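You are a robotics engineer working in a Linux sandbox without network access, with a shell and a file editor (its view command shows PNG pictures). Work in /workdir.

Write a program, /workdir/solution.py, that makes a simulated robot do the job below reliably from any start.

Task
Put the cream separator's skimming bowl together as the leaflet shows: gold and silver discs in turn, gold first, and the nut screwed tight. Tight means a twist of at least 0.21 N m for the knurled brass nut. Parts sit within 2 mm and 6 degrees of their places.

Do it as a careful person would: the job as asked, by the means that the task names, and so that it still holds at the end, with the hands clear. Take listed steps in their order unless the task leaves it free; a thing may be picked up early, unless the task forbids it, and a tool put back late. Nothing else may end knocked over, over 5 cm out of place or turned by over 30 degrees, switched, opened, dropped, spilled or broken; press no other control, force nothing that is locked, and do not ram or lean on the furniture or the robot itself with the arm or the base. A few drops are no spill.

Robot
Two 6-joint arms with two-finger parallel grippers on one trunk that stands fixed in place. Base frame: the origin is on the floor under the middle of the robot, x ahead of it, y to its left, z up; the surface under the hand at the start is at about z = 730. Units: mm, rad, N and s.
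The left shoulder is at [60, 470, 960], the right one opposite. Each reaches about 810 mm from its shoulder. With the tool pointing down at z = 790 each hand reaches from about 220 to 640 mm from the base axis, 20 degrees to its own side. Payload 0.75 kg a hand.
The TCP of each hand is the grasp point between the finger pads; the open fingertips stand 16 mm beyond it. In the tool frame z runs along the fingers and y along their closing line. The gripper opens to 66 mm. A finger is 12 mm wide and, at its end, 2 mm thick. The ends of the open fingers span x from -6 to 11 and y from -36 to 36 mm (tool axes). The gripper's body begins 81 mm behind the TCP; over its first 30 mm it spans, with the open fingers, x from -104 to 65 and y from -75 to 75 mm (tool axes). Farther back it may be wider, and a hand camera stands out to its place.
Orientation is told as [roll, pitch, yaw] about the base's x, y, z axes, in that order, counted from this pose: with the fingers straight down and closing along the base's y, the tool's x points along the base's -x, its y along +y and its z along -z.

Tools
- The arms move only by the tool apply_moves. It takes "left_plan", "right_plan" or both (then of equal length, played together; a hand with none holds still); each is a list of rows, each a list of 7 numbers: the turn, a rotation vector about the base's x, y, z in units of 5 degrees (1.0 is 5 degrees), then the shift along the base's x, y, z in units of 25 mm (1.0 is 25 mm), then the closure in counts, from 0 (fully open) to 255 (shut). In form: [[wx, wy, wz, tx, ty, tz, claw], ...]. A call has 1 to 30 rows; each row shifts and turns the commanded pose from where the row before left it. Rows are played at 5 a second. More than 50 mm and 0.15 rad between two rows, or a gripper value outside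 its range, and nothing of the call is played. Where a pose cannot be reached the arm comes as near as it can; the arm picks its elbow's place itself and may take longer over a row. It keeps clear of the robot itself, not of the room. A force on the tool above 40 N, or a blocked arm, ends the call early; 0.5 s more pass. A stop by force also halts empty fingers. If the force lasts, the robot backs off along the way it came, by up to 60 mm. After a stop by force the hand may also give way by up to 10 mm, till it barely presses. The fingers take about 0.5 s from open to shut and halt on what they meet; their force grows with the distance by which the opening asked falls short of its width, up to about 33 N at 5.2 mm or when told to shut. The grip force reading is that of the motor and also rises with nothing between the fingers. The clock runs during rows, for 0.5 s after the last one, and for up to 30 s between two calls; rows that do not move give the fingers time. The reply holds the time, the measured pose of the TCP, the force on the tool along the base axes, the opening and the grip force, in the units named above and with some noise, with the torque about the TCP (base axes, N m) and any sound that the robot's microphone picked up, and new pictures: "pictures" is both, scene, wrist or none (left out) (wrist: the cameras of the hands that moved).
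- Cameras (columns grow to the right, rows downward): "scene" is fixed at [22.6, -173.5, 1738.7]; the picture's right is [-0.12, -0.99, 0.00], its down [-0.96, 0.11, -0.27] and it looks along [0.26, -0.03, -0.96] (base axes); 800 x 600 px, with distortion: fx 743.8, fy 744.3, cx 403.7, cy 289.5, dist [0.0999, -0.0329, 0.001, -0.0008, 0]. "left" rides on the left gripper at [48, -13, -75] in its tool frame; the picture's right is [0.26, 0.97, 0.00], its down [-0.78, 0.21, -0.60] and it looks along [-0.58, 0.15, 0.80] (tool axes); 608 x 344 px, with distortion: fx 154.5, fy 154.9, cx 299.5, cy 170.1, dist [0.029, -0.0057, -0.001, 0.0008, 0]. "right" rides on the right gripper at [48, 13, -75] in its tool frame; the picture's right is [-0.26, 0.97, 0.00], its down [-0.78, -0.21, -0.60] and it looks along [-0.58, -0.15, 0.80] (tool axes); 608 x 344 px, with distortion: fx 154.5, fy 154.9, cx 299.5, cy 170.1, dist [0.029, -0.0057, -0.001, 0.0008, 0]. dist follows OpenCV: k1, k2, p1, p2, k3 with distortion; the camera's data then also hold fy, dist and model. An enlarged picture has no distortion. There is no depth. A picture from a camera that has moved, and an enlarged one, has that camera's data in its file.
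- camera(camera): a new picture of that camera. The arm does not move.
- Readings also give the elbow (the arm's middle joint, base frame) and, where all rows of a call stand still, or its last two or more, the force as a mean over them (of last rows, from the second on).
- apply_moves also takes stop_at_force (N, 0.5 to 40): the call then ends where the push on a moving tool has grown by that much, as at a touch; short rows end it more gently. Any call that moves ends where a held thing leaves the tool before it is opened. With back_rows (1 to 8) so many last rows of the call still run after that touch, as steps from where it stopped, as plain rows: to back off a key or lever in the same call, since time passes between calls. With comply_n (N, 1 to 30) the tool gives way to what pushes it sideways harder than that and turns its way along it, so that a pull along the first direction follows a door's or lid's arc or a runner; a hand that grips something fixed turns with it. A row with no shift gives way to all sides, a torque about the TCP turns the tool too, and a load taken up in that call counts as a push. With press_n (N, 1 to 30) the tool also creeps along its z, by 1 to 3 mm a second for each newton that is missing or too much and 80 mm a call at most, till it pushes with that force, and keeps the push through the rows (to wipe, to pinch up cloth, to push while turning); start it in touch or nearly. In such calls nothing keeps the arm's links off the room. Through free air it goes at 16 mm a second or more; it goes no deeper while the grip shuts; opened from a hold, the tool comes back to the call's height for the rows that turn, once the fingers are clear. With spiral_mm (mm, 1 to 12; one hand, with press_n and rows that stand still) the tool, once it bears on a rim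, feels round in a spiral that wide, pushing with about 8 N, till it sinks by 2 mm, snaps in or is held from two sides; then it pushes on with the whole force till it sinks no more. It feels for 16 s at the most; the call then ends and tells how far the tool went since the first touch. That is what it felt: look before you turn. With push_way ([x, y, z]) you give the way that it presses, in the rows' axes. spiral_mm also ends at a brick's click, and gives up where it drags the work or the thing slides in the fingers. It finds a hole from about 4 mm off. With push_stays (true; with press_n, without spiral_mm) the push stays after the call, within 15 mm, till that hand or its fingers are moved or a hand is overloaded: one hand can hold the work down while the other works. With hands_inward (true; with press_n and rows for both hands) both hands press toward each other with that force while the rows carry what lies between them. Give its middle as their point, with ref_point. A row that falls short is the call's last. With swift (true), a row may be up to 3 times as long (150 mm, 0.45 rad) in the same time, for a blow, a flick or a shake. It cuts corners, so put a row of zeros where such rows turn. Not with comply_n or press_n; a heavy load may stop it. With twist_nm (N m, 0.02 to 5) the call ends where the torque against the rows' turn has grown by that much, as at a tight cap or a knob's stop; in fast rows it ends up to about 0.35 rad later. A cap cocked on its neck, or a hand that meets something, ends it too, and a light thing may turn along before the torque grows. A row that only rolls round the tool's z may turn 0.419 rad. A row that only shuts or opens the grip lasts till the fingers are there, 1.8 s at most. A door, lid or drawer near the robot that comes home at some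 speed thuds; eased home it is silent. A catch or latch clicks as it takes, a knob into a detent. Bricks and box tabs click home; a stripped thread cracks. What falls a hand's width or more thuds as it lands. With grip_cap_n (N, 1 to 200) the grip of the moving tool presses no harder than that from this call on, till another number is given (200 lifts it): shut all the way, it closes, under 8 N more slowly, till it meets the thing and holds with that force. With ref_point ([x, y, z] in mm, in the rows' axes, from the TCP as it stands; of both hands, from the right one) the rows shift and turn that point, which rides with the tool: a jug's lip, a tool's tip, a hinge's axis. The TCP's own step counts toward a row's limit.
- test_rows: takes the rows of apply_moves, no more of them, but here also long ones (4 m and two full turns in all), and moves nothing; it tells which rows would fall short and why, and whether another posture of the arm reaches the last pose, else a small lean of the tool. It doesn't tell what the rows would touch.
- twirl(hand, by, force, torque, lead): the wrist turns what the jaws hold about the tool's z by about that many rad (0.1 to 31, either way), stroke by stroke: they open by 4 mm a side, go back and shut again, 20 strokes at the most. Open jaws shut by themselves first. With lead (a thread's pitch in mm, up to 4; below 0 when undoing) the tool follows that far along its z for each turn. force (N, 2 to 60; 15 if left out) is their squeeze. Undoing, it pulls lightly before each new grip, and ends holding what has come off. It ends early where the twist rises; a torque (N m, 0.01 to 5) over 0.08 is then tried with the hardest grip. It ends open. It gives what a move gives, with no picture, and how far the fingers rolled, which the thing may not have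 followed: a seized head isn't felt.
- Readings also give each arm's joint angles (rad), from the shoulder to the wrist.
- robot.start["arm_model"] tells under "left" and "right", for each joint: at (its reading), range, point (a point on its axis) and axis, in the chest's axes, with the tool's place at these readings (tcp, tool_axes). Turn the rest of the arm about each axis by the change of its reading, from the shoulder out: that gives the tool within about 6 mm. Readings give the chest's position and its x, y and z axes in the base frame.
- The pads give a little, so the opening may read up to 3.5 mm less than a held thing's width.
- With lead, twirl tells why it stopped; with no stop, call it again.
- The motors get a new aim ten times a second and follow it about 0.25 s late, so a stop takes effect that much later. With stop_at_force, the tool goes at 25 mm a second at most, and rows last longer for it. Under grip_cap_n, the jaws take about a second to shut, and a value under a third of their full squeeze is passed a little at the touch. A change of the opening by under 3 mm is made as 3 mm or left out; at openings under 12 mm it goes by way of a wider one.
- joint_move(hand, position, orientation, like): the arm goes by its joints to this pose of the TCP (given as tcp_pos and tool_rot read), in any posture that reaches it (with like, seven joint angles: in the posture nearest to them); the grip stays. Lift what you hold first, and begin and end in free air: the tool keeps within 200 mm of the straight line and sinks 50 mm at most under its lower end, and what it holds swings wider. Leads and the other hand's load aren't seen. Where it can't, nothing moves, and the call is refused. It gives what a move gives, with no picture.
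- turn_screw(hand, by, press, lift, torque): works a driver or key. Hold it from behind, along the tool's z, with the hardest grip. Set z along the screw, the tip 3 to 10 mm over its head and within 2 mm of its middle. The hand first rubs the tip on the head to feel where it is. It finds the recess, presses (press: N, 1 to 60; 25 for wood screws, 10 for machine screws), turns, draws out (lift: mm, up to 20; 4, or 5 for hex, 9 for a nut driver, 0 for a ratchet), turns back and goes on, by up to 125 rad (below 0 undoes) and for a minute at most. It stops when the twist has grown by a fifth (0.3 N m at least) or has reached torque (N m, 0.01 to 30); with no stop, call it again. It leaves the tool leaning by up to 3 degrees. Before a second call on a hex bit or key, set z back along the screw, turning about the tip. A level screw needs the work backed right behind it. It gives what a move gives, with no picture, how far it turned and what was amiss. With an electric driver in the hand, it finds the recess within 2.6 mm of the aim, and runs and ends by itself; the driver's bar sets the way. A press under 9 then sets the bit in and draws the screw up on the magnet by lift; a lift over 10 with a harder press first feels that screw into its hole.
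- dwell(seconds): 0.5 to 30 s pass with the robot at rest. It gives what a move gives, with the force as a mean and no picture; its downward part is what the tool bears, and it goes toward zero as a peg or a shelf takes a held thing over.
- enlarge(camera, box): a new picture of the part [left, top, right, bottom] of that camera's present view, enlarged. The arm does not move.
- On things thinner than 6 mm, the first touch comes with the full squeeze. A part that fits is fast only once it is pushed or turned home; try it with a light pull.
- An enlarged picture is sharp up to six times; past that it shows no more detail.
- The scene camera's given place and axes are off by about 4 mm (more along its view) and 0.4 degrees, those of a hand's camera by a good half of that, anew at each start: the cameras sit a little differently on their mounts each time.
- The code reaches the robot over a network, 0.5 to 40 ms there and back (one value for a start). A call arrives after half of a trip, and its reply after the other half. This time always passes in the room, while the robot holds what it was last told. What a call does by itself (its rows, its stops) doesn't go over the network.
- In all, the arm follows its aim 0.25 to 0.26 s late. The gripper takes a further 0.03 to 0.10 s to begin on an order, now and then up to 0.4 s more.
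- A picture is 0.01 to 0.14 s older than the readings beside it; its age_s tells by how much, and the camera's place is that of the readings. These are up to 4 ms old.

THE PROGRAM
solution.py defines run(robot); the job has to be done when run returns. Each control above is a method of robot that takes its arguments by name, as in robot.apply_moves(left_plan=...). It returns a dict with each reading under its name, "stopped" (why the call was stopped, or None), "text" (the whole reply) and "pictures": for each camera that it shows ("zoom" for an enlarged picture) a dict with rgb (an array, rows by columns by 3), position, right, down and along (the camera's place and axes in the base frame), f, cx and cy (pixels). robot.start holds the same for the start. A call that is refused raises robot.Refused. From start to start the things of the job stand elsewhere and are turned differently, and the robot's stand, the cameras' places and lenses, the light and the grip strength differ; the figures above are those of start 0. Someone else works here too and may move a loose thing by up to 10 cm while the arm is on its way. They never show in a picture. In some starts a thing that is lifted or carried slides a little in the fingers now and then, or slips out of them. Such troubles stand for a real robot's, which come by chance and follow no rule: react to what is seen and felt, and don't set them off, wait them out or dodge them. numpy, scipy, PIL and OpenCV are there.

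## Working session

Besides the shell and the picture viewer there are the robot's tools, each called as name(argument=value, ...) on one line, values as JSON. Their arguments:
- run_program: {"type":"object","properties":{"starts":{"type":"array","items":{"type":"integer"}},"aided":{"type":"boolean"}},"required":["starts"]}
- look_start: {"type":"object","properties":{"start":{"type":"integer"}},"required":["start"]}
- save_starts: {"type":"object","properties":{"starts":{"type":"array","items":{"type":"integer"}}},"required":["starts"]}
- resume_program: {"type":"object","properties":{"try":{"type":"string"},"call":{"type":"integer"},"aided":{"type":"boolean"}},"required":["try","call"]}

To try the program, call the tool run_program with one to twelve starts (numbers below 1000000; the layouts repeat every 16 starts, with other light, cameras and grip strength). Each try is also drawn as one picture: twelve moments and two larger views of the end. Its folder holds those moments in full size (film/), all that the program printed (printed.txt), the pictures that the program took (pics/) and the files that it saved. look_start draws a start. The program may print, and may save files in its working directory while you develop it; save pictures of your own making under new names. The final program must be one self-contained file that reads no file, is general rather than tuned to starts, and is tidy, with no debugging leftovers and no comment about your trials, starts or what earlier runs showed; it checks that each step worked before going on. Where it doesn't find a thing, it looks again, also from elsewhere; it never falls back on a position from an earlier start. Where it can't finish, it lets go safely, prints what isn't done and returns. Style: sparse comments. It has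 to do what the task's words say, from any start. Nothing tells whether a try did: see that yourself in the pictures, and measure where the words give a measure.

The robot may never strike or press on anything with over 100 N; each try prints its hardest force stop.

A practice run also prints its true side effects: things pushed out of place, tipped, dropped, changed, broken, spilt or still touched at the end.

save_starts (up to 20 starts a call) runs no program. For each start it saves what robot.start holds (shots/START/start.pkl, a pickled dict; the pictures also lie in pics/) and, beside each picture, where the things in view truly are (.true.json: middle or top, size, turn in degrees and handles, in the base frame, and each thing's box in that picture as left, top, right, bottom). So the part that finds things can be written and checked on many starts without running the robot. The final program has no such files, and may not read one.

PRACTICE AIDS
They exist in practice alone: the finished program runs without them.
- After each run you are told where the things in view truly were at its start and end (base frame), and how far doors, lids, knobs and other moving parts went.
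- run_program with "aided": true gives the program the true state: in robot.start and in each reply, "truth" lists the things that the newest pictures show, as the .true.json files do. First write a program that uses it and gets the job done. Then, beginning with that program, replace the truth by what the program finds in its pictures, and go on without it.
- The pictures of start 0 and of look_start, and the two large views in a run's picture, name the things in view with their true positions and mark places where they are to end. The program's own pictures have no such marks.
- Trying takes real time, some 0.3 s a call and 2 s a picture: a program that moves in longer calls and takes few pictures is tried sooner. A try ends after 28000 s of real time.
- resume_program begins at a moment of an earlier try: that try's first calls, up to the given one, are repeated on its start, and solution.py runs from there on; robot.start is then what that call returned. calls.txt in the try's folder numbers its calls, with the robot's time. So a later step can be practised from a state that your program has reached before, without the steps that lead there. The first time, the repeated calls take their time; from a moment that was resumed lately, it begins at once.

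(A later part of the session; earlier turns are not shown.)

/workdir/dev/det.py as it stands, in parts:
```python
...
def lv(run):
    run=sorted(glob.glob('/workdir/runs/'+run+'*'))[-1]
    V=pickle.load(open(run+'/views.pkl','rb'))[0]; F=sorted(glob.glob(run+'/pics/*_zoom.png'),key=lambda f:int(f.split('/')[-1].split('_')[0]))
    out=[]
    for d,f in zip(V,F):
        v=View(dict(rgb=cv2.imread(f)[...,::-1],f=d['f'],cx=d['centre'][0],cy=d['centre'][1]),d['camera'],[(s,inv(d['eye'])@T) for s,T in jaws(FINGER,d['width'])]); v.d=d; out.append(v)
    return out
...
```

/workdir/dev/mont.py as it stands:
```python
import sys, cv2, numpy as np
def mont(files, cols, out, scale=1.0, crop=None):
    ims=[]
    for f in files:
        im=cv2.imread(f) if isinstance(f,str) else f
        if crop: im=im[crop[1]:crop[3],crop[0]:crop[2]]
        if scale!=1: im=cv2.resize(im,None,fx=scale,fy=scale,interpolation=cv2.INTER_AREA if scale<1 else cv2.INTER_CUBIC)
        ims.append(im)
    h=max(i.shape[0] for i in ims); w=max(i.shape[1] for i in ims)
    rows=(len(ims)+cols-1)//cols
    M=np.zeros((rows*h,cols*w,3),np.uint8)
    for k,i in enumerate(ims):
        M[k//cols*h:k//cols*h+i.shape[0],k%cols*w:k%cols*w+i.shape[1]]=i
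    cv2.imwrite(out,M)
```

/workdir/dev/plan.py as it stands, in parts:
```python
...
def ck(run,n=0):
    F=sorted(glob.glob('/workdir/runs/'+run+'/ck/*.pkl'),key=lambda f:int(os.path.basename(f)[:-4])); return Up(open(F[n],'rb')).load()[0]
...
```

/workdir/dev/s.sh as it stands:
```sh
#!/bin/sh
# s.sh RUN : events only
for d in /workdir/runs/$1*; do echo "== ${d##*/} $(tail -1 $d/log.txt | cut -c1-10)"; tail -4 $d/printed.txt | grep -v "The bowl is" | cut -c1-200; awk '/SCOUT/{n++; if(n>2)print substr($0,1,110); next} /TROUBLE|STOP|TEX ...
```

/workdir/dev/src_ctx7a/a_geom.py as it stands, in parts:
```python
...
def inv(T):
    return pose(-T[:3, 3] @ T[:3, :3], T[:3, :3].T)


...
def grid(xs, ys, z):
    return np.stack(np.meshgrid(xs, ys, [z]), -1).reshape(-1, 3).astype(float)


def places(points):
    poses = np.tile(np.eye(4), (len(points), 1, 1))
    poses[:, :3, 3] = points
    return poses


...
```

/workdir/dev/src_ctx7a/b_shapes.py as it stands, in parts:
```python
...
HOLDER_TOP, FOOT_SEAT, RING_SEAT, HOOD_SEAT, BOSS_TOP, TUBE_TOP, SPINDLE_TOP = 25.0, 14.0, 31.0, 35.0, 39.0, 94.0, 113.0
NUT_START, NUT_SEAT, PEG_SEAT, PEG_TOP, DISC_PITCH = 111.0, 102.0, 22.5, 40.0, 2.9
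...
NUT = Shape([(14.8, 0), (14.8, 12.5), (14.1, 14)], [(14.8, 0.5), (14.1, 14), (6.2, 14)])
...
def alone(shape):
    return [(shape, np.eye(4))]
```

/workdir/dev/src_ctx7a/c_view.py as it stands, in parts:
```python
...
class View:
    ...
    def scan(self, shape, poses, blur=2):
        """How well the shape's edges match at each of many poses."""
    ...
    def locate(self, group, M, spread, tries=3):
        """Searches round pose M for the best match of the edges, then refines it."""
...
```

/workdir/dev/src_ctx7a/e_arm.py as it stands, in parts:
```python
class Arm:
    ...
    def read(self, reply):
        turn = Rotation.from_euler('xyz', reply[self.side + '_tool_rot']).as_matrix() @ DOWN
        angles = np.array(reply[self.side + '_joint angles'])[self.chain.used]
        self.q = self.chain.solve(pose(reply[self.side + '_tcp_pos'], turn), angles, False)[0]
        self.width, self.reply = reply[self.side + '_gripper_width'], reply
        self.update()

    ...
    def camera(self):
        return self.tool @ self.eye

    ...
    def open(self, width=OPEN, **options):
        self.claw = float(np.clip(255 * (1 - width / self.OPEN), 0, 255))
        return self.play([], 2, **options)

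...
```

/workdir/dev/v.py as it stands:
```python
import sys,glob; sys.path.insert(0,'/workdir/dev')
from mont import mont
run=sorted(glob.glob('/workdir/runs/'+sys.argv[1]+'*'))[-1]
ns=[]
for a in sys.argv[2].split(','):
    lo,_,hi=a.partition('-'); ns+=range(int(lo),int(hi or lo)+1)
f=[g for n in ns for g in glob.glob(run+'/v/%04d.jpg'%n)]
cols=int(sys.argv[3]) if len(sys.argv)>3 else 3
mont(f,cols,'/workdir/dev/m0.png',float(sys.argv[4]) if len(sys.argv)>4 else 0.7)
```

run_program(starts=[48,49,50,51,52,53,54,55,56,57])

```text
start 48: the program ran to its end; ended at 1001 s after 634 calls; force stops 0; side effects: none; picture: runs/048_start48/film.png
truly, at the start (base frame, mm): bowl foot with spindle middle [239.0, -201.0, 779.0], turned -111.0 degrees; red sealing ring middle [358.0, -277.0, 744.0], turned -52.0 degrees; feed tube middle [569.0, -455.0, 757.0], turned -35.0 degrees; gold cone disc middle [363.0, 22.0, 760.0], turned -95.0 degrees; silver cone disc middle [269.0, -57.0, 760.0], turned -95.0 degrees; gold cone disc middle [283.0, 116.0, 760.0], turned -95.0 degrees; silver cone disc middle [449.0, 15.0, 760.0], turned -95.0 degrees; gold cone disc middle [356.0, -64.0, 760.0], turned -95.0 degrees; silver cone disc middle [370.0, 109.0, 760.0], turned -95.0 degrees; gold cone disc middle [442.0, -71.0, 760.0], turned -95.0 degrees; silver cone disc middle [276.0, 29.0, 760.0], turned -95.0 degrees; gold cone disc middle [456.0, 102.0, 760.0], turned -95.0 degrees; white top cone middle [275.0, -384.0, 743.0], turned -110.0 degrees; bowl hood middle [410.0, -541.0, 763.0], turned -90.0 degrees; knurled brass nut middle [337.0, -497.0, 737.0], turned 161.0 degrees; pegged draining board middle [363.0, 22.0, 750.0], turned -95.0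 degrees
truly, at the end (base frame, mm): bowl foot with spindle middle [405.0, -160.0, 793.0], turned -91.0 degrees; red sealing ring middle [405.0, -160.0, 763.0], turned 28.0 degrees; gold cone disc middle [405.0, -160.0, 779.0], turned -114.0 degrees; silver cone disc middle [405.0, -160.0, 787.0], turned -116.0 degrees; gold cone disc middle [405.0, -160.0, 790.0], turned -130.0 degrees; silver cone disc middle [405.0, -160.0, 793.0], turned -100.0 degrees; gold cone disc middle [406.0, -161.0, 784.0], turned -116.0 degrees; silver cone disc middle [405.0, -160.0, 799.0], turned -116.0 degrees; gold cone disc middle [405.0, -160.0, 796.0], turned -116.0 degrees; silver cone disc middle [405.0, -160.0, 782.0], turned -115.0 degrees; gold cone disc middle [405.0, -160.0, 802.0], turned -150.0 degrees; white top cone middle [405.0, -160.0, 811.0], turned -85.0 degrees; bowl hood middle [405.0, -160.0, 798.0], turned -33.0 degrees; knurled brass nut middle [405.0, -160.0, 839.0], turned -160.0 degrees; short end board middle [405.0, 395.0, 769.0], turned -90.0 degrees; short end board middle [405.0, 335.0, 769.0], turned -90.0 degrees
The bowl is assembled and the nut is tight.

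start 49: the program ran to its end; ended at 1192 s after 724 calls; force stops 0; side effects: none; picture: runs/048_start49/film.png
truly, at the start (base frame, mm): bowl foot with spindle middle [461.0, -198.0, 778.0], turned -83.0 degrees; red sealing ring middle [321.0, -332.0, 744.0], turned -88.0 degrees; feed tube middle [481.0, -470.0, 757.0], turned -91.0 degrees; gold cone disc middle [372.0, 100.0, 760.0], turned -97.0 degrees; silver cone disc middle [275.0, 24.0, 760.0], turned -97.0 degrees; gold cone disc middle [295.0, 197.0, 760.0], turned -97.0 degrees; silver cone disc middle [458.0, 90.0, 760.0], turned -97.0 degrees; gold cone disc middle [362.0, 14.0, 760.0], turned -97.0 degrees; silver cone disc middle [382.0, 187.0, 760.0], turned -97.0 degrees; gold cone disc middle [448.0, 4.0, 760.0], turned -97.0 degrees; silver cone disc middle [285.0, 110.0, 760.0], turned -97.0 degrees; gold cone disc middle [468.0, 177.0, 760.0], turned -97.0 degrees; white top cone middle [295.0, -447.0, 743.0], turned -7.0 degrees; bowl hood middle [381.0, -457.0, 763.0], turned 2.0 degrees; knurled brass nut middle [345.0, -567.0, 737.0], turned 141.0 degrees; pegged draining board middle [372.0, 100.0, 750.0], turned -97.0 degrees
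truly, at the end (base frame, mm): bowl foot with spindle middle [405.0, -160.0, 793.0], turned -91.0 degrees; red sealing ring middle [405.0, -160.0, 763.0], turned -125.0 degrees; feed tube middle [405.0, -160.0, 796.0], turned -48.0 degrees; gold cone disc middle [406.0, -160.0, 790.0], turned -114.0 degrees; silver cone disc middle [406.0, -159.0, 782.0], turned -115.0 degrees; gold cone disc middle [406.0, -160.0, 802.0], turned -124.0 degrees; silver cone disc middle [406.0, -160.0, 799.0], turned -127.0 degrees; gold cone disc middle [405.0, -160.0, 779.0], turned -114.0 degrees; silver cone disc middle [406.0, -160.0, 793.0], turned -137.0 degrees; gold cone disc middle [406.0, -160.0, 785.0], turned -98.0 degrees; silver cone disc middle [406.0, -160.0, 788.0], turned -114.0 degrees; gold cone disc middle [406.0, -160.0, 796.0], turned -124.0 degrees; bowl hood middle [405.0, -160.0, 798.0], turned 45.0 degrees; knurled brass nut middle [405.0, -160.0, 839.0], turned -166.0 degrees; short end board middle [405.0, 395.0, 769.0], turned -90.0 degrees; short end board middle [405.0, 335.0, 769.0], turned -90.0 degrees
The bowl is assembled and the nut is tight.

start 50: the program ran to its end; ended at 1051 s after 667 calls; force stops 0; side effects: none; picture: runs/048_start50/film.png
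truly, at the start (base frame, mm): bowl foot with spindle middle [278.0, -148.0, 779.0], turned 150.0 degrees; red sealing ring middle [340.0, -323.0, 744.0], turned -93.0 degrees; feed tube middle [345.0, -460.0, 757.0], turned 113.0 degrees; gold cone disc middle [371.0, 59.0, 760.0], turned -98.0 degrees; silver cone disc middle [273.0, -16.0, 760.0], turned -98.0 degrees; gold cone disc middle [296.0, 156.0, 760.0], turned -98.0 degrees; silver cone disc middle [457.0, 47.0, 760.0], turned -98.0 degrees; gold cone disc middle [360.0, -28.0, 760.0], turned -98.0 degrees; silver cone disc middle [382.0, 145.0, 760.0], turned -98.0 degrees; gold cone disc middle [446.0, -39.0, 760.0], turned -98.0 degrees; silver cone disc middle [285.0, 70.0, 760.0], turned -98.0 degrees; gold cone disc middle [469.0, 134.0, 760.0], turned -98.0 degrees; white top cone middle [249.0, -304.0, 743.0], turned 142.0 degrees; bowl hood middle [464.0, -443.0, 763.0], turned -23.0 degrees; knurled brass nut middle [244.0, -537.0, 737.0], turned 0.0 degrees; pegged seal rest middle [340.0, -323.0, 739.0], turned -93.0 degrees
truly, at the end (base frame, mm): bowl foot with spindle middle [405.0, -160.0, 793.0], turned 88.0 degrees; red sealing ring middle [405.0, -160.0, 763.0], turned -126.0 degrees; feed tube middle [405.0, -160.0, 796.0], turned 155.0 degrees; gold cone disc middle [405.0, -160.0, 784.0], turned -115.0 degrees; silver cone disc middle [405.0, -160.0, 782.0], turned -115.0 degrees; gold cone disc middle [406.0, -160.0, 796.0], turned -120.0 degrees; silver cone disc middle [406.0, -160.0, 793.0], turned -115.0 degrees; gold cone disc middle [406.0, -159.0, 779.0], turned -115.0 degrees; silver cone disc middle [406.0, -160.0, 799.0], turned -137.0 degrees; gold cone disc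 middle [405.0, -160.0, 790.0], turned -99.0 degrees; silver cone disc middle [405.0, -159.0, 787.0], turned -86.0 degrees; gold cone disc middle [406.0, -160.0, 802.0], turned -114.0 degrees; white top cone middle [406.0, -160.0, 811.0], turned 149.0 degrees; bowl hood middle [405.0, -160.0, 798.0], turned -12.0 degrees; knurled brass nut middle [405.0, -160.0, 839.0], turned 54.0 degrees; short end board middle [405.0, 395.0, 769.0], turned -90.0 degrees
The bowl is assembled and the nut is tight.

start 51: the program ran to its end; ended at 1099 s after 686 calls; force stops 0; side effects: none; picture: runs/048_start51/film.png
truly, at the start (base frame, mm): bowl foot with spindle middle [403.0, -426.0, 779.0], turned -156.0 degrees; red sealing ring middle [362.0, -268.0, 744.0], turned -114.0 degrees; feed tube middle [558.0, -488.0, 757.0], turned -34.0 degrees; gold cone disc middle [354.0, 83.0, 760.0], turned -88.0 degrees; silver cone disc middle [271.0, -8.0, 760.0], turned -88.0 degrees; gold cone disc middle [264.0, 166.0, 760.0], turned -88.0 degrees; silver cone disc middle [441.0, 86.0, 760.0], turned -88.0 degrees; gold cone disc middle [358.0, -4.0, 760.0], turned -88.0 degrees; silver cone disc middle [351.0, 170.0, 760.0], turned -88.0 degrees; gold cone disc middle [445.0, -1.0, 760.0], turned -88.0 degrees; silver cone disc middle [268.0, 79.0, 760.0], turned -88.0 degrees; gold cone disc middle [438.0, 173.0, 760.0], turned -88.0 degrees; white top cone middle [320.0, -156.0, 743.0], turned 132.0 degrees; bowl hood middle [244.0, -302.0, 763.0], turned -99.0 degrees; knurled brass nut middle [469.0, -558.0, 737.0], turned -174.0 degrees; square socket rest middle [455.0, -295.0, 740.0], turned -90.0 degrees
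truly, at the end (base frame, mm): bowl foot with spindle middle [405.0, -160.0, 793.0], turned -92.0 degrees; red sealing ring middle [405.0, -160.0, 763.0], turned -134.0 degrees; gold cone disc middle [406.0, -160.0, 784.0], turned -106.0 degrees; silver cone disc middle [406.0, -159.0, 782.0], turned -106.0 degrees; gold cone disc middle [405.0, -160.0, 802.0], turned -105.0 degrees; silver cone disc middle [405.0, -160.0, 793.0], turned -103.0 degrees; gold cone disc middle [406.0, -160.0, 779.0], turned -106.0 degrees; silver cone disc middle [405.0, -160.0, 799.0], turned -93.0 degrees; gold cone disc middle [405.0, -159.0, 790.0], turned -107.0 degrees; silver cone disc middle [406.0, -160.0, 787.0], turned -124.0 degrees; gold cone disc middle [406.0, -160.0, 796.0], turned -133.0 degrees; white top cone middle [405.0, -160.0, 811.0], turned 128.0 degrees; bowl hood middle [405.0, -160.0, 798.0], turned -102.0 degrees; knurled brass nut middle [405.0, -160.0, 839.0], turned -136.0 degrees; short end board middle [405.0, 395.0, 769.0], turned -90.0 degrees; short end board middle [405.0, 335.0, 769.0], turned -90.0 degrees
The bowl is assembled and the nut is tight.

start 52: the program ran to its end; ended at 1258 s after 763 calls; force stops 0; side effects: none; picture: runs/048_start52/film.png
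truly, at the start (base frame, mm): bowl foot with spindle middle [449.0, -223.0, 778.0], turned -101.0 degrees; red sealing ring middle [337.0, -289.0, 744.0], turned -83.0 degrees; feed tube middle [449.0, -462.0, 757.0], turned -107.0 degrees; gold cone disc middle [365.0, 27.0, 760.0], turned -88.0 degrees; silver cone disc middle [280.0, -62.0, 760.0], turned -88.0 degrees; gold cone disc middle [276.0, 112.0, 760.0], turned -88.0 degrees; silver cone disc middle [452.0, 30.0, 760.0], turned -88.0 degrees; gold cone disc middle [367.0, -60.0, 760.0], turned -88.0 degrees; silver cone disc middle [363.0, 114.0, 760.0], turned -88.0 degrees; gold cone disc middle [454.0, -57.0, 760.0], turned -88.0 degrees; silver cone disc middle [278.0, 25.0, 760.0], turned -88.0 degrees; gold cone disc middle [450.0, 117.0, 760.0], turned -88.0 degrees; white top cone middle [272.0, -168.0, 743.0], turned -118.0 degrees; bowl hood middle [271.0, -446.0, 763.0], turned 9.0 degrees; knurled brass nut middle [274.0, -566.0, 737.0], turned 13.0 degrees; pegged draining board middle [365.0, 27.0, 750.0], turned -88.0 degrees
truly, at the end (base frame, mm): bowl foot with spindle middle [405.0, -160.0, 793.0], turned -91.0 degrees; red sealing ring middle [406.0, -160.0, 763.0], turned -123.0 degrees; feed tube middle [405.0, -160.0, 796.0], turned -65.0 degrees; gold cone disc middle [405.0, -160.0, 779.0], turned -107.0 degrees; silver cone disc middle [405.0, -160.0, 787.0], turned -64.0 degrees; gold cone disc middle [406.0, -160.0, 785.0], turned -109.0 degrees; silver cone disc middle [406.0, -160.0, 799.0], turned -94.0 degrees; gold cone disc middle [406.0, -160.0, 790.0], turned -107.0 degrees; silver cone disc middle [406.0, -160.0, 793.0], turned -78.0 degrees; gold cone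 disc middle [406.0, -160.0, 796.0], turned -94.0 degrees; silver cone disc middle [406.0, -160.0, 782.0], turned -77.0 degrees; gold cone disc middle [406.0, -160.0, 802.0], turned -127.0 degrees; white top cone middle [405.0, -160.0, 811.0], turned -138.0 degrees; bowl hood middle [406.0, -160.0, 798.0], turned 51.0 degrees; knurled brass nut middle [405.0, -160.0, 839.0], turned 81.0 degrees; short end board middle [405.0, 395.0, 769.0], turned -90.0 degrees
The bowl is assembled and the nut is tight.

start 53: the program ran to its end; ended at 1042 s after 659 calls; force stops 0; side effects: none; picture: runs/048_start53/film.png
truly, at the start (base frame, mm): bowl foot with spindle middle [333.0, -202.0, 779.0], turned 132.0 degrees; red sealing ring middle [391.0, -376.0, 744.0], turned -95.0 degrees; feed tube middle [593.0, -542.0, 757.0], turned -2.0 degrees; gold cone disc middle [428.0, 13.0, 760.0], turned -92.0 degrees; silver cone disc middle [338.0, -71.0, 760.0], turned -92.0 degrees; gold cone disc middle [345.0, 103.0, 760.0], turned -92.0 degrees; silver cone disc middle [515.0, 10.0, 760.0], turned -92.0 degrees; gold cone disc middle [425.0, -74.0, 760.0], turned -92.0 degrees; silver cone disc middle [432.0, 100.0, 760.0], turned -92.0 degrees; gold cone disc middle [512.0, -77.0, 760.0], turned -92.0 degrees; silver cone disc middle [342.0, 16.0, 760.0], turned -92.0 degrees; gold cone disc middle [519.0, 97.0, 760.0], turned -92.0 degrees; white top cone middle [281.0, -335.0, 743.0], turned -120.0 degrees; bowl hood middle [317.0, -516.0, 763.0], turned 164.0 degrees; knurled brass nut middle [341.0, -600.0, 737.0], turned -99.0 degrees; pegged seal rest middle [391.0, -376.0, 739.0], turned -95.0 degrees
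truly, at the end (base frame, mm): bowl foot with spindle middle [455.0, -210.0, 793.0], turned 88.0 degrees; red sealing ring middle [454.0, -210.0, 763.0], turned -121.0 degrees; gold cone disc middle [455.0, -210.0, 779.0], turned -122.0 degrees; silver cone disc middle [454.0, -211.0, 787.0], turned -121.0 degrees; gold cone disc middle [455.0, -211.0, 784.0], turned -126.0 degrees; silver cone disc middle [455.0, -211.0, 793.0], turned -107.0 degrees; gold cone disc middle [455.0, -211.0, 790.0], turned -107.0 degrees; silver cone disc middle [454.0, -211.0, 799.0], turned -122.0 degrees; gold cone disc middle [454.0, -211.0, 796.0], turned -107.0 degrees; silver cone disc middle [455.0, -210.0, 782.0], turned -122.0 degrees; gold cone disc middle [454.0, -211.0, 802.0], turned -115.0 degrees; white top cone middle [454.0, -210.0, 811.0], turned -120.0 degrees; bowl hood middle [454.0, -210.0, 798.0], turned -153.0 degrees; knurled brass nut middle [455.0, -210.0, 839.0], turned -48.0 degrees; short end board middle [455.0, 345.0, 769.0], turned -90.0 degrees; pegged seal rest middle [392.0, -372.0, 739.0], turned -93.0 degrees
The bowl is assembled and the nut is tight.

start 54: the program ran to its end; ended at 1145 s after 715 calls; force stops 0; side effects: none; picture: runs/048_start54/film.png
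truly, at the start (base frame, mm): bowl foot with spindle middle [324.0, -176.0, 779.0], turned -73.0 degrees; red sealing ring middle [308.0, -314.0, 744.0], turned -89.0 degrees; feed tube middle [360.0, -506.0, 757.0], turned -146.0 degrees; gold cone disc middle [346.0, 86.0, 760.0], turned -91.0 degrees; silver cone disc middle [258.0, 0.0, 760.0], turned -91.0 degrees; gold cone disc middle [261.0, 174.0, 760.0], turned -91.0 degrees; silver cone disc middle [433.0, 85.0, 760.0], turned -91.0 degrees; gold cone disc middle [345.0, -1.0, 760.0], turned -91.0 degrees; silver cone disc middle [348.0, 173.0, 760.0], turned -91.0 degrees; gold cone disc middle [432.0, -2.0, 760.0], turned -91.0 degrees; silver cone disc middle [259.0, 87.0, 760.0], turned -91.0 degrees; gold cone disc middle [435.0, 172.0, 760.0], turned -91.0 degrees; white top cone middle [399.0, -406.0, 743.0], turned 94.0 degrees; bowl hood middle [585.0, -493.0, 763.0], turned 97.0 degrees; knurled brass nut middle [325.0, -423.0, 737.0], turned -136.0 degrees; pegged seal rest middle [308.0, -314.0, 739.0], turned -89.0 degrees
truly, at the end (base frame, mm): bowl foot with spindle middle [405.0, -160.0, 793.0], turned -91.0 degrees; red sealing ring middle [405.0, -161.0, 763.0], turned -123.0 degrees; feed tube middle [405.0, -160.0, 796.0], turned -103.0 degrees; gold cone disc middle [405.0, -160.0, 785.0], turned -108.0 degrees; silver cone disc middle [405.0, -160.0, 782.0], turned -108.0 degrees; gold cone disc middle [405.0, -160.0, 802.0], turned -115.0 degrees; silver cone disc middle [405.0, -160.0, 799.0], turned -133.0 degrees; gold cone disc middle [405.0, -160.0, 779.0], turned -108.0 degrees; silver cone disc middle [405.0, -160.0, 793.0], turned -123.0 degrees; gold cone disc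 middle [405.0, -160.0, 790.0], turned -93.0 degrees; silver cone disc middle [405.0, -160.0, 787.0], turned -124.0 degrees; gold cone disc middle [405.0, -160.0, 796.0], turned -136.0 degrees; white top cone middle [405.0, -160.0, 811.0], turned 122.0 degrees; bowl hood middle [405.0, -161.0, 798.0], turned 139.0 degrees; knurled brass nut middle [405.0, -160.0, 839.0], turned -115.0 degrees; short end board middle [405.0, 395.0, 769.0], turned -90.0 degrees
The bowl is assembled and the nut is tight.

start 55: the program ran to its end; ended at 1103 s after 689 calls; force stops 0; side effects: none; picture: runs/048_start55/film.png
truly, at the start (base frame, mm): bowl foot with spindle middle [453.0, -421.0, 779.0], turned 76.0 degrees; red sealing ring middle [288.0, -257.0, 744.0], turned -82.0 degrees; feed tube middle [254.0, -97.0, 757.0], turned 171.0 degrees; gold cone disc middle [347.0, 84.0, 760.0], turned -86.0 degrees; silver cone disc middle [266.0, -8.0, 760.0], turned -86.0 degrees; gold cone disc middle [255.0, 166.0, 760.0], turned -86.0 degrees; silver cone disc middle [434.0, 90.0, 760.0], turned -86.0 degrees; gold cone disc middle [353.0, -3.0, 760.0], turned -86.0 degrees; silver cone disc middle [342.0, 171.0, 760.0], turned -86.0 degrees; gold cone disc middle [440.0, 3.0, 760.0], turned -86.0 degrees; silver cone disc middle [261.0, 79.0, 760.0], turned -86.0 degrees; gold cone disc middle [429.0, 177.0, 760.0], turned -86.0 degrees; white top cone middle [283.0, -387.0, 743.0], turned -124.0 degrees; bowl hood middle [303.0, -504.0, 763.0], turned -161.0 degrees; knurled brass nut middle [584.0, -417.0, 737.0], turned 54.0 degrees; square socket rest middle [455.0, -295.0, 740.0], turned -90.0 degrees
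truly, at the end (base frame, mm): bowl foot with spindle middle [405.0, -160.0, 793.0], turned 89.0 degrees; red sealing ring middle [405.0, -160.0, 763.0], turned -140.0 degrees; feed tube middle [405.0, -161.0, 796.0], turned 151.0 degrees; gold cone disc middle [405.0, -160.0, 785.0], turned -105.0 degrees; silver cone disc middle [405.0, -161.0, 788.0], turned -100.0 degrees; gold cone disc middle [404.0, -160.0, 802.0], turned -103.0 degrees; silver cone disc middle [405.0, -160.0, 793.0], turned -104.0 degrees; gold cone disc middle [405.0, -161.0, 779.0], turned -105.0 degrees; silver cone disc middle [405.0, -160.0, 799.0], turned -129.0 degrees; gold cone disc middle [405.0, -161.0, 790.0], turned -91.0 degrees; silver cone disc middle [405.0, -161.0, 782.0], turned -122.0 degrees; gold cone disc middle [405.0, -161.0, 796.0], turned -119.0 degrees; white top cone middle [405.0, -160.0, 811.0], turned -96.0 degrees; bowl hood middle [405.0, -161.0, 798.0], turned -103.0 degrees; knurled brass nut middle [405.0, -160.0, 839.0], turned 122.0 degrees; short end board middle [405.0, 395.0, 769.0], turned -90.0 degrees
The bowl is assembled and the nut is tight.

start 56: the program ran to its end; ended at 1092 s after 704 calls; force stops 0; side effects: none; picture: runs/048_start56/film.png
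truly, at the start (base frame, mm): bowl foot with spindle middle [287.0, -114.0, 779.0], turned 8.0 degrees; red sealing ring middle [319.0, -308.0, 744.0], turned -111.0 degrees; feed tube middle [284.0, -525.0, 757.0], turned -146.0 degrees; gold cone disc middle [368.0, 87.0, 760.0], turned -93.0 degrees; silver cone disc middle [276.0, 6.0, 760.0], turned -93.0 degrees; gold cone disc middle [287.0, 179.0, 760.0], turned -93.0 degrees; silver cone disc middle [455.0, 82.0, 760.0], turned -93.0 degrees; gold cone disc middle [363.0, 0.0, 760.0], turned -93.0 degrees; silver cone disc middle [373.0, 174.0, 760.0], turned -93.0 degrees; gold cone disc middle [450.0, -5.0, 760.0], turned -93.0 degrees; silver cone disc middle [281.0, 92.0, 760.0], turned -93.0 degrees; gold cone disc middle [460.0, 169.0, 760.0], turned -93.0 degrees; white top cone middle [322.0, -429.0, 743.0], turned -115.0 degrees; bowl hood middle [433.0, -435.0, 763.0], turned 43.0 degrees; knurled brass nut middle [485.0, -543.0, 737.0], turned -33.0 degrees; pegged draining board middle [368.0, 87.0, 750.0], turned -93.0 degrees
truly, at the end (base frame, mm): bowl foot with spindle middle [405.0, -160.0, 793.0], turned -1.0 degrees; red sealing ring middle [405.0, -160.0, 763.0], turned -122.0 degrees; gold cone disc middle [404.0, -160.0, 785.0], turned -116.0 degrees; silver cone disc middle [405.0, -161.0, 782.0], turned -110.0 degrees; gold cone disc middle [405.0, -160.0, 802.0], turned -99.0 degrees; silver cone disc middle [405.0, -160.0, 799.0], turned -132.0 degrees; gold cone disc middle [405.0, -160.0, 779.0], turned -111.0 degrees; silver cone disc middle [405.0, -159.0, 793.0], turned -125.0 degrees; gold cone disc middle [404.0, -160.0, 790.0], turned -93.0 degrees; silver cone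 disc middle [405.0, -159.0, 787.0], turned -124.0 degrees; gold cone disc middle [405.0, -159.0, 796.0], turned -124.0 degrees; bowl hood middle [405.0, -160.0, 798.0], turned 87.0 degrees; knurled brass nut middle [405.0, -160.0, 839.0], turned 20.0 degrees; short end board middle [405.0, 395.0, 769.0], turned -90.0 degrees; short end board middle [405.0, 335.0, 769.0], turned -90.0 degrees; carved flower block middle [290.0, 365.0, 741.0], turned -90.0 degrees
The bowl is assembled and the nut is tight.

start 57: the program ran to its end; ended at 1054 s after 673 calls; force stops 0; side effects: none; picture: runs/048_start57/film.png
truly, at the start (base frame, mm): bowl foot with spindle middle [455.0, -280.0, 787.0], turned -110.0 degrees; red sealing ring middle [333.0, -341.0, 744.0], turned -60.0 degrees; feed tube middle [470.0, -427.0, 757.0], turned -167.0 degrees; gold cone disc middle [371.0, 49.0, 760.0], turned -93.0 degrees; silver cone disc middle [280.0, -34.0, 760.0], turned -93.0 degrees; gold cone disc middle [288.0, 140.0, 760.0], turned -93.0 degrees; silver cone disc middle [458.0, 44.0, 760.0], turned -93.0 degrees; gold cone disc middle [367.0, -38.0, 760.0], turned -93.0 degrees; silver cone disc middle [375.0, 136.0, 760.0], turned -93.0 degrees; gold cone disc middle [453.0, -42.0, 760.0], turned -93.0 degrees; silver cone disc middle [284.0, 53.0, 760.0], turned -93.0 degrees; gold cone disc middle [462.0, 131.0, 760.0], turned -93.0 degrees; white top cone middle [311.0, -210.0, 743.0], turned 148.0 degrees; bowl hood middle [296.0, -534.0, 763.0], turned 120.0 degrees; knurled brass nut middle [249.0, -357.0, 737.0], turned 79.0 degrees; pegged draining board middle [371.0, 49.0, 750.0], turned -93.0 degrees
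truly, at the end (base frame, mm): bowl foot with spindle middle [405.0, -160.0, 793.0], turned -91.0 degrees; red sealing ring middle [406.0, -160.0, 763.0], turned 30.0 degrees; feed tube middle [405.0, -160.0, 796.0], turned -109.0 degrees; gold cone disc middle [405.0, -160.0, 785.0], turned -109.0 degrees; silver cone disc middle [405.0, -159.0, 788.0], turned -109.0 degrees; gold cone disc middle [405.0, -159.0, 790.0], turned -110.0 degrees; silver cone disc middle [405.0, -160.0, 793.0], turned -110.0 degrees; gold cone disc middle [405.0, -159.0, 779.0], turned -109.0 degrees; silver cone disc middle [404.0, -159.0, 799.0], turned -135.0 degrees; gold cone disc middle [405.0, -159.0, 796.0], turned -94.0 degrees; silver cone disc middle [405.0, -160.0, 782.0], turned -93.0 degrees; gold cone disc middle [405.0, -159.0, 802.0], turned -112.0 degrees; white top cone middle [405.0, -159.0, 811.0], turned 116.0 degrees; bowl hood middle [405.0, -160.0, 798.0], turned 177.0 degrees; knurled brass nut middle [405.0, -160.0, 839.0], turned 103.0 degrees; short end board middle [405.0, 395.0, 769.0], turned -90.0 degrees
The bowl is assembled and the nut is tight.
```

```bash
cd /workdir; dev/s.sh 048 120 8 | grep -v "astray\|the torque grew"; grep -H "TW tighten" runs/048_start*/log.txt | sed 's/runs.048_//; s/.log.txt//'
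```

```text
== 048_start48  630  992 
 76 189 NOTE held up foot 6.04 [1.1 0.4 25. ] [-0.2 -0.2] 90 [-4.0, -4.7, 17.9]
 84 198 NOTE held up foot 6.04 [1. 0.5 25. ] [0. -0.2] 90 [-4.7, -4.0, 16.8]
== 048_start49  720 1183 
 74 249 NOTE moved in the fingers [3.2 -0.2 64.1] [0.1 0.4] 173
 84 261 NOTE held up foot 7.01 [2.1 1.4 26. ] [0.8 -0.7] 89 [-2.6, -1.8, 15.2]
 589 905 SCOUT right 1 nut [3 -385 0 0] 0.85;
== 048_start50  664 1043 
 75 189 NOTE held up foot 5.94 [1.4 0.4 24.9] [0.4 -0.2] -0 [-3.9, -3.1, 12.0]
 83 198 NOTE held up foot 5.30 [0.4 -0.4 24.3] [-0.1 -0.2] 0 [-3.1, -2.4, 12.5]
== 048_start51  682 1090 
 543 823 SCOUT right 1 nut [147 -361 0 0] 0.88;
== 048_start52  759 1248 
 80 209 NOTE held up foot 5.75 [0.7 0.4 24.7] [0.1 0.1] 90 [-2.8, -3.1, 13.3]
 473 709 SCOUT right 4 hood [-80 -292 1 0] 0.68;
 543 813 NOTE Trouble the nut is not on its thread
 570 860 SCOUT right 10 nut [-121 99 0 0] 0.45;
 593 904 SCOUT right 10 nut [68 106 -1 0] 0.46;
 616 951 SCOUT right 10 nut [67 106 0 0] 0.47;
 639 993 SCOUT right 10 nut [68 106 -1 0] 0.44;
 642 1001 NOTE Trouble the nut could not be picked up
== 048_start53  655 1033 
 75 192 NOTE held up foot 5.53 [2.8 0.4 24.5] [0.4 -0.3] 90 [-1.4, -2.1, 11.3]
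 128 258 SCOUT right 1 feed [184 -302 1 0] 0.87;
 375 580 NOTE held up silver disc 3.70 [-117.9 224.2 24.9] [-0.8 0.4] -59 [-1.5, 2.3, 6.5]
== 048_start54  712 1137 
 81 236 NOTE held up foot 5.40 [0.4 0.1 24.4] [0.3 0.1] 90 [-4.3, -4.0, 11.9]
 567 862 END 13.03 hood [1.1 1.7 48. ] [0.2 0.1] 45 [-7.0, -7.1, 22.1]
== 048_start55  685 1094 
== 048_start56  700 1083 
== 048_start57  670 1046 
 73 173 NOTE held up foot 5.29 [-0.1 -0. 24.3] [-0. -0.] 90 [-3.5, -2.7, 13.3]
 81 182 NOTE held up foot 5.54 [0.1 0.2 24.5] [0.1 -0.1] 90 [-3.8, -2.5, 16.6]
 564 822 NOTE Trouble the nut is not on its thread
start48: 626  988 TW tighten 0.29 0.01
start49: 716 1178 TW tighten 0.30 0.02
start50: 660 1038 TW tighten 0.26 0.00
start51: 678 1086 TW tighten 0.30 -0.01
start52: 755 1244 TW tighten 0.31 0.02
start53: 651 1028 TW tighten 0.29 0.01
start54: 708 1132 TW tighten 0.31 0.01
start55: 681 1090 TW tighten 0.29 0.02
start56: 696 1078 TW tighten 0.31 0.02
start57: 666 1041 TW tighten 0.31 0.02
```

View /workdir/runs/048_start52/film.png

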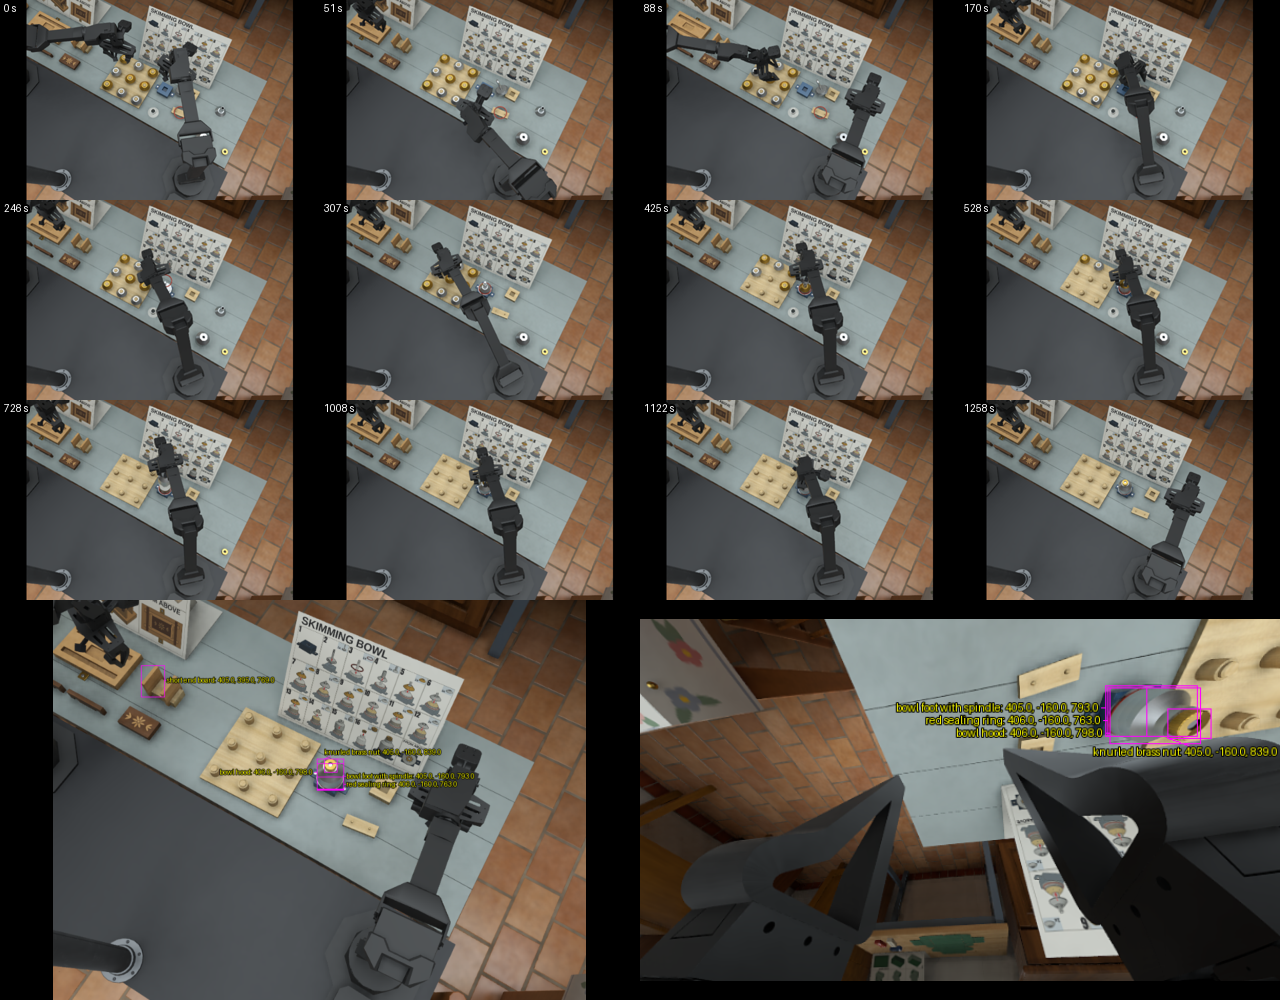

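```bash
cd /workdir && awk '$1>=528 && $1<=548' runs/048_start52/log.txt | cut -c1-150; echo ...; awk '$1>=568 && $1<=574' runs/048_start52/log.txt | cut -c1-150; echo ...; awk '$1>=640 && $1<=662' runs/048_start52/log.txt | cut -c1-150; echo; echo == 57;  awk '$1>=550 && $1<=584' runs/048_start57/log.txt | cut -c1-150
```

```text
 531  791   v182 NUT m 0.72 n 104 [ -1.4   0.2 111.6] lean [-0.1 -0.7] yaw 0 d [-1.  -0.6 -1.4]
 531  791 TW level 0.72 [ -1.4   0.2 111.6] lean [-0.1 -0.7] yaw 0
 538  804 TW stroke 111.64 0.02 True 2.02 0.05 [ -2.4  -0.7 133. ]
 543  813   v183 NUT m 0.25 n 104 [-0.7  0.3 99. ] lean [ 0.2 -0.1] yaw -0 d [-0.3 -0.5  0. ]
 543  813 TW level 0.25 [-0.7  0.3 99. ] lean [ 0.2 -0.1] yaw -0
 543  813 NOTE Trouble the nut is not on its thread
...
 570  860 SCOUT right 10 nut [-121   99    0    0] 0.45;
 572  865   v185 NUT m 0.34 n 104 [-124.3  100.2    1.4] lean [-0.  0.] yaw 60 d [-2.9  1.3  1.7]
...
 641 1000   v188 NUT m 0.24 n 87 [ 52.8 103.7  -1.4] lean [ 0.  -0.1] yaw 150 d [-14.7  -2.1  -0.1]
 642 1001 NOTE Trouble the nut could not be picked up
 646 1008   v189 NUT m 0.79 n 104 [ -1.    0.6 109.3] lean [ 0.2 -0.6] yaw -0 d [-0.6 -0.2  1.3]
 646 1008 TW level 0.79 [ -1.    0.6 109.3] lean [ 0.2 -0.6] yaw -0
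 650 1015   v190 NUT m 0.72 n 104 [ -1.5   0.3 110.3] lean [ 0.  -0.7] yaw -0 d [-1.1 -0.6 -1.2]
 650 1015 TW level 0.72 [ -1.5   0.3 110.3] lean [ 0.  -0.7] yaw -0
 657 1027 TW stroke 110.31 -0.02 True 2.02 0.04 [ -1.9   0.9 127.6]
 661 1036   v191 NUT m 0.74 n 104 [ -1.5   0.1 109.5] lean [ 0.1 -0.8] yaw -0 d [-1.1 -0.7 -0.5]
 661 1036 TW level 0.74 [ -1.5   0.1 109.5] lean [ 0.1 -0.8] yaw -0

== 57
 551  794 TW stroke 111.20 0.02 True 2.03 0.03 [ -1.2  -0.2 136.2]
 556  804   v172 NUT m 0.84 n 104 [ -0.8  -0.1 109.8] lean [-0.1 -0.4] yaw 0 d [-0.8 -0.2 -0.7]
 556  804 TW level 0.84 [ -0.8  -0.1 109.8] lean [-0.1 -0.4] yaw 0
 560  814 TW stroke 109.79 0.04 True 2.03 0.00 [ -1.1   0.  127.6]
 564  822   v173 NUT m 0.27 n 104 [-0.2  0.  99.2] lean [-0.1  0.1] yaw -0 d [-0.2 -0.1  0.2]
 564  822 TW level 0.27 [-0.2  0.  99.2] lean [-0.1  0.1] yaw -0
 564  822 NOTE Trouble the nut is not on its thread
 571  833   v174 NUT m 0.73 n 104 [ -0.5  -0.3 108.3] lean [ 0.1 -0.5] yaw -0 d [-0.5 -0.4  1.3]
 571  833 TW level 0.73 [ -0.5  -0.3 108.3] lean [ 0.1 -0.5] yaw -0
 575  840   v175 NUT m 0.84 n 104 [ -0.8  -0.1 108.9] lean [ 0.  -0.6] yaw -0 d [-0.8 -0.2 -0.6]
 575  840 TW level 0.84 [ -0.8  -0.1 108.9] lean [ 0.  -0.6] yaw -0
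 579  850 TW stroke 108.90 -0.01 True 2.03 0.04 [ -1.3  -0.5 125.5]
 584  859   v176 NUT m 0.84 n 104 [ -1.   -0.4 108. ] lean [ 0.1 -0.4] yaw -0 d [-1.  -0.5  0. ]
 584  859 TW level 0.84 [ -1.   -0.4 108. ] lean [ 0.1 -0.4] yaw -0
```

```bash
cd /workdir && for s in 48 49 50 51 52 53 54 55 56 57; do echo -n "$s: "; grep "TW level" runs/048_start$s/log.txt | awk '{printf "%s ", $5}'; echo; done; awk '$1>=556 && $1<=576' runs/048_start54/log.txt | cut -c1-150
```

```text
48: 0.79 0.76 0.79 0.77 0.82 0.80 0.79 0.81 0.79 0.81 
49: 0.81 0.83 0.84 0.85 0.83 0.85 0.85 0.83 0.84 0.81 
50: 0.79 0.86 0.81 0.80 0.80 0.82 0.76 0.78 0.82 0.80 
51: 0.78 0.76 0.79 0.81 0.79 0.79 0.76 0.76 0.78 0.81 
52: 0.72 0.25 0.41 0.79 0.72 0.74 0.25 0.76 0.76 0.80 0.70 0.77 0.76 0.75 0.77 
53: 0.74 0.62 0.78 0.72 0.78 0.62 0.74 0.73 0.76 0.66 
54: 0.73 0.78 0.72 0.79 0.82 0.70 0.81 0.80 0.81 0.74 
55: 0.81 0.83 0.79 0.81 0.82 0.78 0.80 0.78 0.75 0.77 0.76 
56: 0.85 0.82 0.83 0.84 0.85 0.84 0.85 0.84 0.82 0.84 
57: 0.83 0.84 0.27 0.73 0.84 0.84 0.83 0.83 0.80 0.83 0.84 0.78 
 557  850   v173 HOOD m 0.83 n 159 [  1.2   1.4 211. ] lean [-0.1  0.4] yaw -135 d [-0. -0.  0.]
 559  851   v174 HOOD m 0.81 n 159 [  0.1   0.5 191. ] lean [ 0.1 -0. ] yaw -135 d [ 0.  0. -0.]
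 560  851   v175 TUBE+DISC+CONE m 0.58 n 212 [0.3 0.2 0.1] lean [0. 0.] yaw -0 d [ 0.5 -0.   0.1]
 565  859 HOVER hood [ 0.9 -0.1 61.3] lean [-0.2  0.3] yaw 45 [0.3 0.2] True
 566  861 INSIDE 0.38 hood [ 0.1 -0.9 52.4] lean [-0.2  0.3] yaw 45 [0.2, 0.1, -0.2]
 567  862 END 13.03 hood [ 1.1  1.7 48. ] lean [0.2 0.1] yaw 45 [-7.0, -7.1, 22.1]
 572  867   v176 HOLDER m 0.87 n 79 [-0.   0.1  0.3] lean [ 0.1 -0.7] yaw 0 d [-0.   0.1  0.3]
 572  867   v177 HOOD m 0.87 n 192 [-0.1  0.6 35.9] lean [ 0.4 -1. ] yaw -0 d [-0.4  0.4  0.9]
 572  867 SEATED hood 35.00 0.87 [-0.1  0.6 35.9] lean [ 0.4 -1. ] yaw -0
 572  867 CHECKPOINT 
 572  867 STEP nut
 574  871   v178 NUT m 0.85 n 104 [ -78.2 -264.2   -0.4] lean [ 0.1 -0.2] yaw 15 d [ 1.9 -0.9 -0.3]
 576  874   v179 NUT m 0.88 n 104 [ -79.  -264.3   -0.5] lean [ 0.  -0.2] yaw 15 d [-0.8 -0.1 -0.1]
```

```bash
cd /workdir && python3 dev/v.py 048_start52 182,183,189,185 2 0.8 && cp dev/m0.png dev/m1.png && python3 dev/v.py 048_start57 172,173 2 0.8; cat dev/det.py | head -30; grep -n "TW level" runs/048_start52/log.txt | head -8; grep "NOTE\|SCOUT" runs/048_start52/log.txt | cut -c1-100 | tail -8
```

```text
from plan import *
def lv(run):
    run=sorted(glob.glob('/workdir/runs/'+run+'*'))[-1]
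    V=pickle.load(open(run+'/views.pkl','rb'))[0]; F=sorted(glob.glob(run+'/pics/*_zoom.png'),key=lambda f:int(f.split('/')[-1].split('_')[0]))
    out=[]
    for d,f in zip(V,F):
        v=View(dict(rgb=cv2.imread(f)[...,::-1],f=d['f'],cx=d['centre'][0],cy=d['centre'][1]),d['camera'],[(s,inv(d['eye'])@T) for s,T in jaws(FINGER,d['width'])]); v.d=d; out.append(v)
    return out
if __name__=='__main__':
    b=ck('045_start13',0); d=b.discs[0]; vs=lv('045')
    for i in (0,1,2,4,7,10,13,14,16):
        v=vs[i]; o=[]; t=time.time()
        for r in d.rests[1:]:
            for f in b.sightings(v,DISC,r,12):
                if f.match>0.52: o.append('%s%s l%.0f o%.0f n%d %.2f;'%('FT'[len(r)>1],f.W[:3,3].round().astype(int),lean(f.W)/DEG,np.arccos(unit(inv(f.M)[:3,3])[2])/DEG,f.count,f.match))
        print(i,'%.0fs'%(time.time()-t),*o)
339: 531  791 TW level 0.72 [ -1.4   0.2 111.6] lean [-0.1 -0.7] yaw 0
342: 543  813 TW level 0.25 [-0.7  0.3 99. ] lean [ 0.2 -0.1] yaw -0
345: 550  824 TW level 0.41 [ -0.7   1.  107.2] lean [ 0.  -0.1] yaw -0
356: 646 1008 TW level 0.79 [ -1.    0.6 109.3] lean [ 0.2 -0.6] yaw -0
358: 650 1015 TW level 0.72 [ -1.5   0.3 110.3] lean [ 0.  -0.7] yaw -0
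361: 661 1036 TW level 0.74 [ -1.5   0.1 109.5] lean [ 0.1 -0.8] yaw -0
364: 670 1055 TW level 0.25 [-0.4 -0.  98. ] lean [0.3 0. ] yaw 0
367: 677 1066 TW level 0.76 [ -0.9   0.5 107.2] lean [ 0.3 -0.5] yaw -0
 543  813 NOTE Trouble the nut is not on its thread
 570  860 SCOUT right 10 nut [-121   99    0    0] 0.45;
 593  904 SCOUT right 10 nut [ 68 106  -1   0] 0.46;
 616  951 SCOUT right 10 nut [ 67 106   0   0] 0.47;
 639  993 SCOUT right 10 nut [ 68 106  -1   0] 0.44;
 642 1001 NOTE Trouble the nut could not be picked up
 670 1055 NOTE Trouble the nut is not on its thread
 740 1223 NOTE astray [0.76, 0.52, 1.54, -0.07, 1.07, 1.45] [0.76, 0.51, 1.56, -0.07, 1.05, 1.03] [ 
```

View /workdir/dev/m1.png

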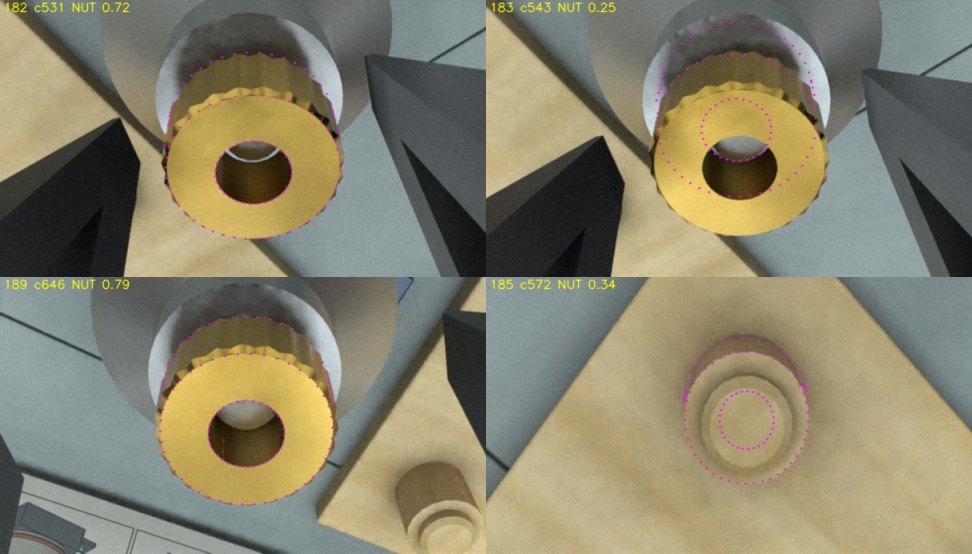

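```bash
cd /workdir/dev && cat plan.py | head -20 && cat > nl.py <<'EOF'
from det import *
import re
tot=[]
for s in range(48,58):
    run='048_start%d'%s
    vs=lv(run)
    log=open('/workdir/runs/%s/log.txt'%run).read()
    calls=[(int(l.split()[0]),float(l.split()[4])) for l in log.split('\n') if 'TW level' in l]
    b=ck(run,sorted(int(f.split('/')[-1][:-4]) for f in glob.glob('/workdir/runs/%s/ck/*.pkl'%run))[-2])
    place=b.stack.W[:2,3]; o=[]
    for c,m in calls:
        v=[v for v in vs if v.d['call']==c][-1]
        t=time.time()
        near=np.arange(-2.4,2.5,0.8)
        poses=places(np.vstack([grid(near,near,z) for z in np.arange(NUT_SEAT-3,SPINDLE_TOP+4,1.0)])+[*place,0])
        sc=v.scan(NUT,inv(v.camera)@poses,3)
        W=poses[np.argmax(sc)]
        f=v.locate(alone(NUT),inv(v.camera)@W,[0.8,0.8,1.5,0.02,0.02,0.01],4); Wf=v.camera@f.M
        o.append('%.2f/%.1f'%(f.match,Wf[2,3])+('*' if m<0.6 else ''))
    print(s,*o,'%.1fs'%(time.time()-t))
EOF
python3 nl.py
```

```text
from lib import *
import io,os
def say(*a): pass
class Up(pickle.Unpickler):
    def find_class(s,m,n): return globals()[n] if n in globals() and not m.startswith(('numpy','scipy','builtins')) else super().find_class(m,n)
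    def persistent_load(s,k): return {'robot':None,'none':None,'rgb':np.zeros((344,608,3),'u1')}[k] if k in('robot','none','rgb') else globals()[k]
def ck(run,n=0):
    F=sorted(glob.glob('/workdir/runs/'+run+'/ck/*.pkl'),key=lambda f:int(os.path.basename(f)[:-4])); return Up(open(F[n],'rb')).load()[0]
C={'030_start16':(126,-190),'030_start17':(130,-223),'030_start18':(122,-260),'030_start24':(112,-258),'030_start25':(114,-260),'030_start27':(132,-237),'030_start28':(112,-204),'030_start29':(110,-204),'030_start30':(127,-230),'030_start31':(120,-166),'042_start35':(111,-142),'042_start36':(122,-199),'042_start37':(113,-224),'042_start38':(110,-153),'042_start39':(126,-171),'042_start42':(112,-210)}
if __name__=='__main__':
  for run,c in C.items():
    b=ck(run,2); b.corner=np.array([*c,0.]); a=b.right; o=[]
    for p in b.loose:
        try:
            G,back=b.plan_grasp(a,p,TURNS,0); T=p.W@G
            gap=min(b.room(X,16 if p is b.ring else 66,[p]) for X in (T,T@back,shifted(T,70*Z)))
            o.append('%s(%4.0f,%4.0f) t%2.0f g%2.0f'%(p.name[-4:],*p.W[:2,3],np.arccos(-T[2,2])/DEG,min(gap,99)))
        except NoWay: o.append(p.name+' NOWAY %s'%p.W[:2,3])
        p.W=None
    print(run[-2:],*o)Traceback (most recent call last):
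  File "/workdir/dev/nl.py", line 9, in <module>
    b=ck(run,sorted(int(f.split('/')[-1][:-4]) for f in glob.glob('/workdir/runs/%s/ck/*.pkl'%run))[-2])
  File "/workdir/dev/plan.py", line 8, in ck
    F=sorted(glob.glob('/workdir/runs/'+run+'/ck/*.pkl'),key=lambda f:int(os.path.basename(f)[:-4])); return Up(open(F[n],'rb')).load()[0]
                                                                                                                     ~^^^
IndexError: list index out of range
```

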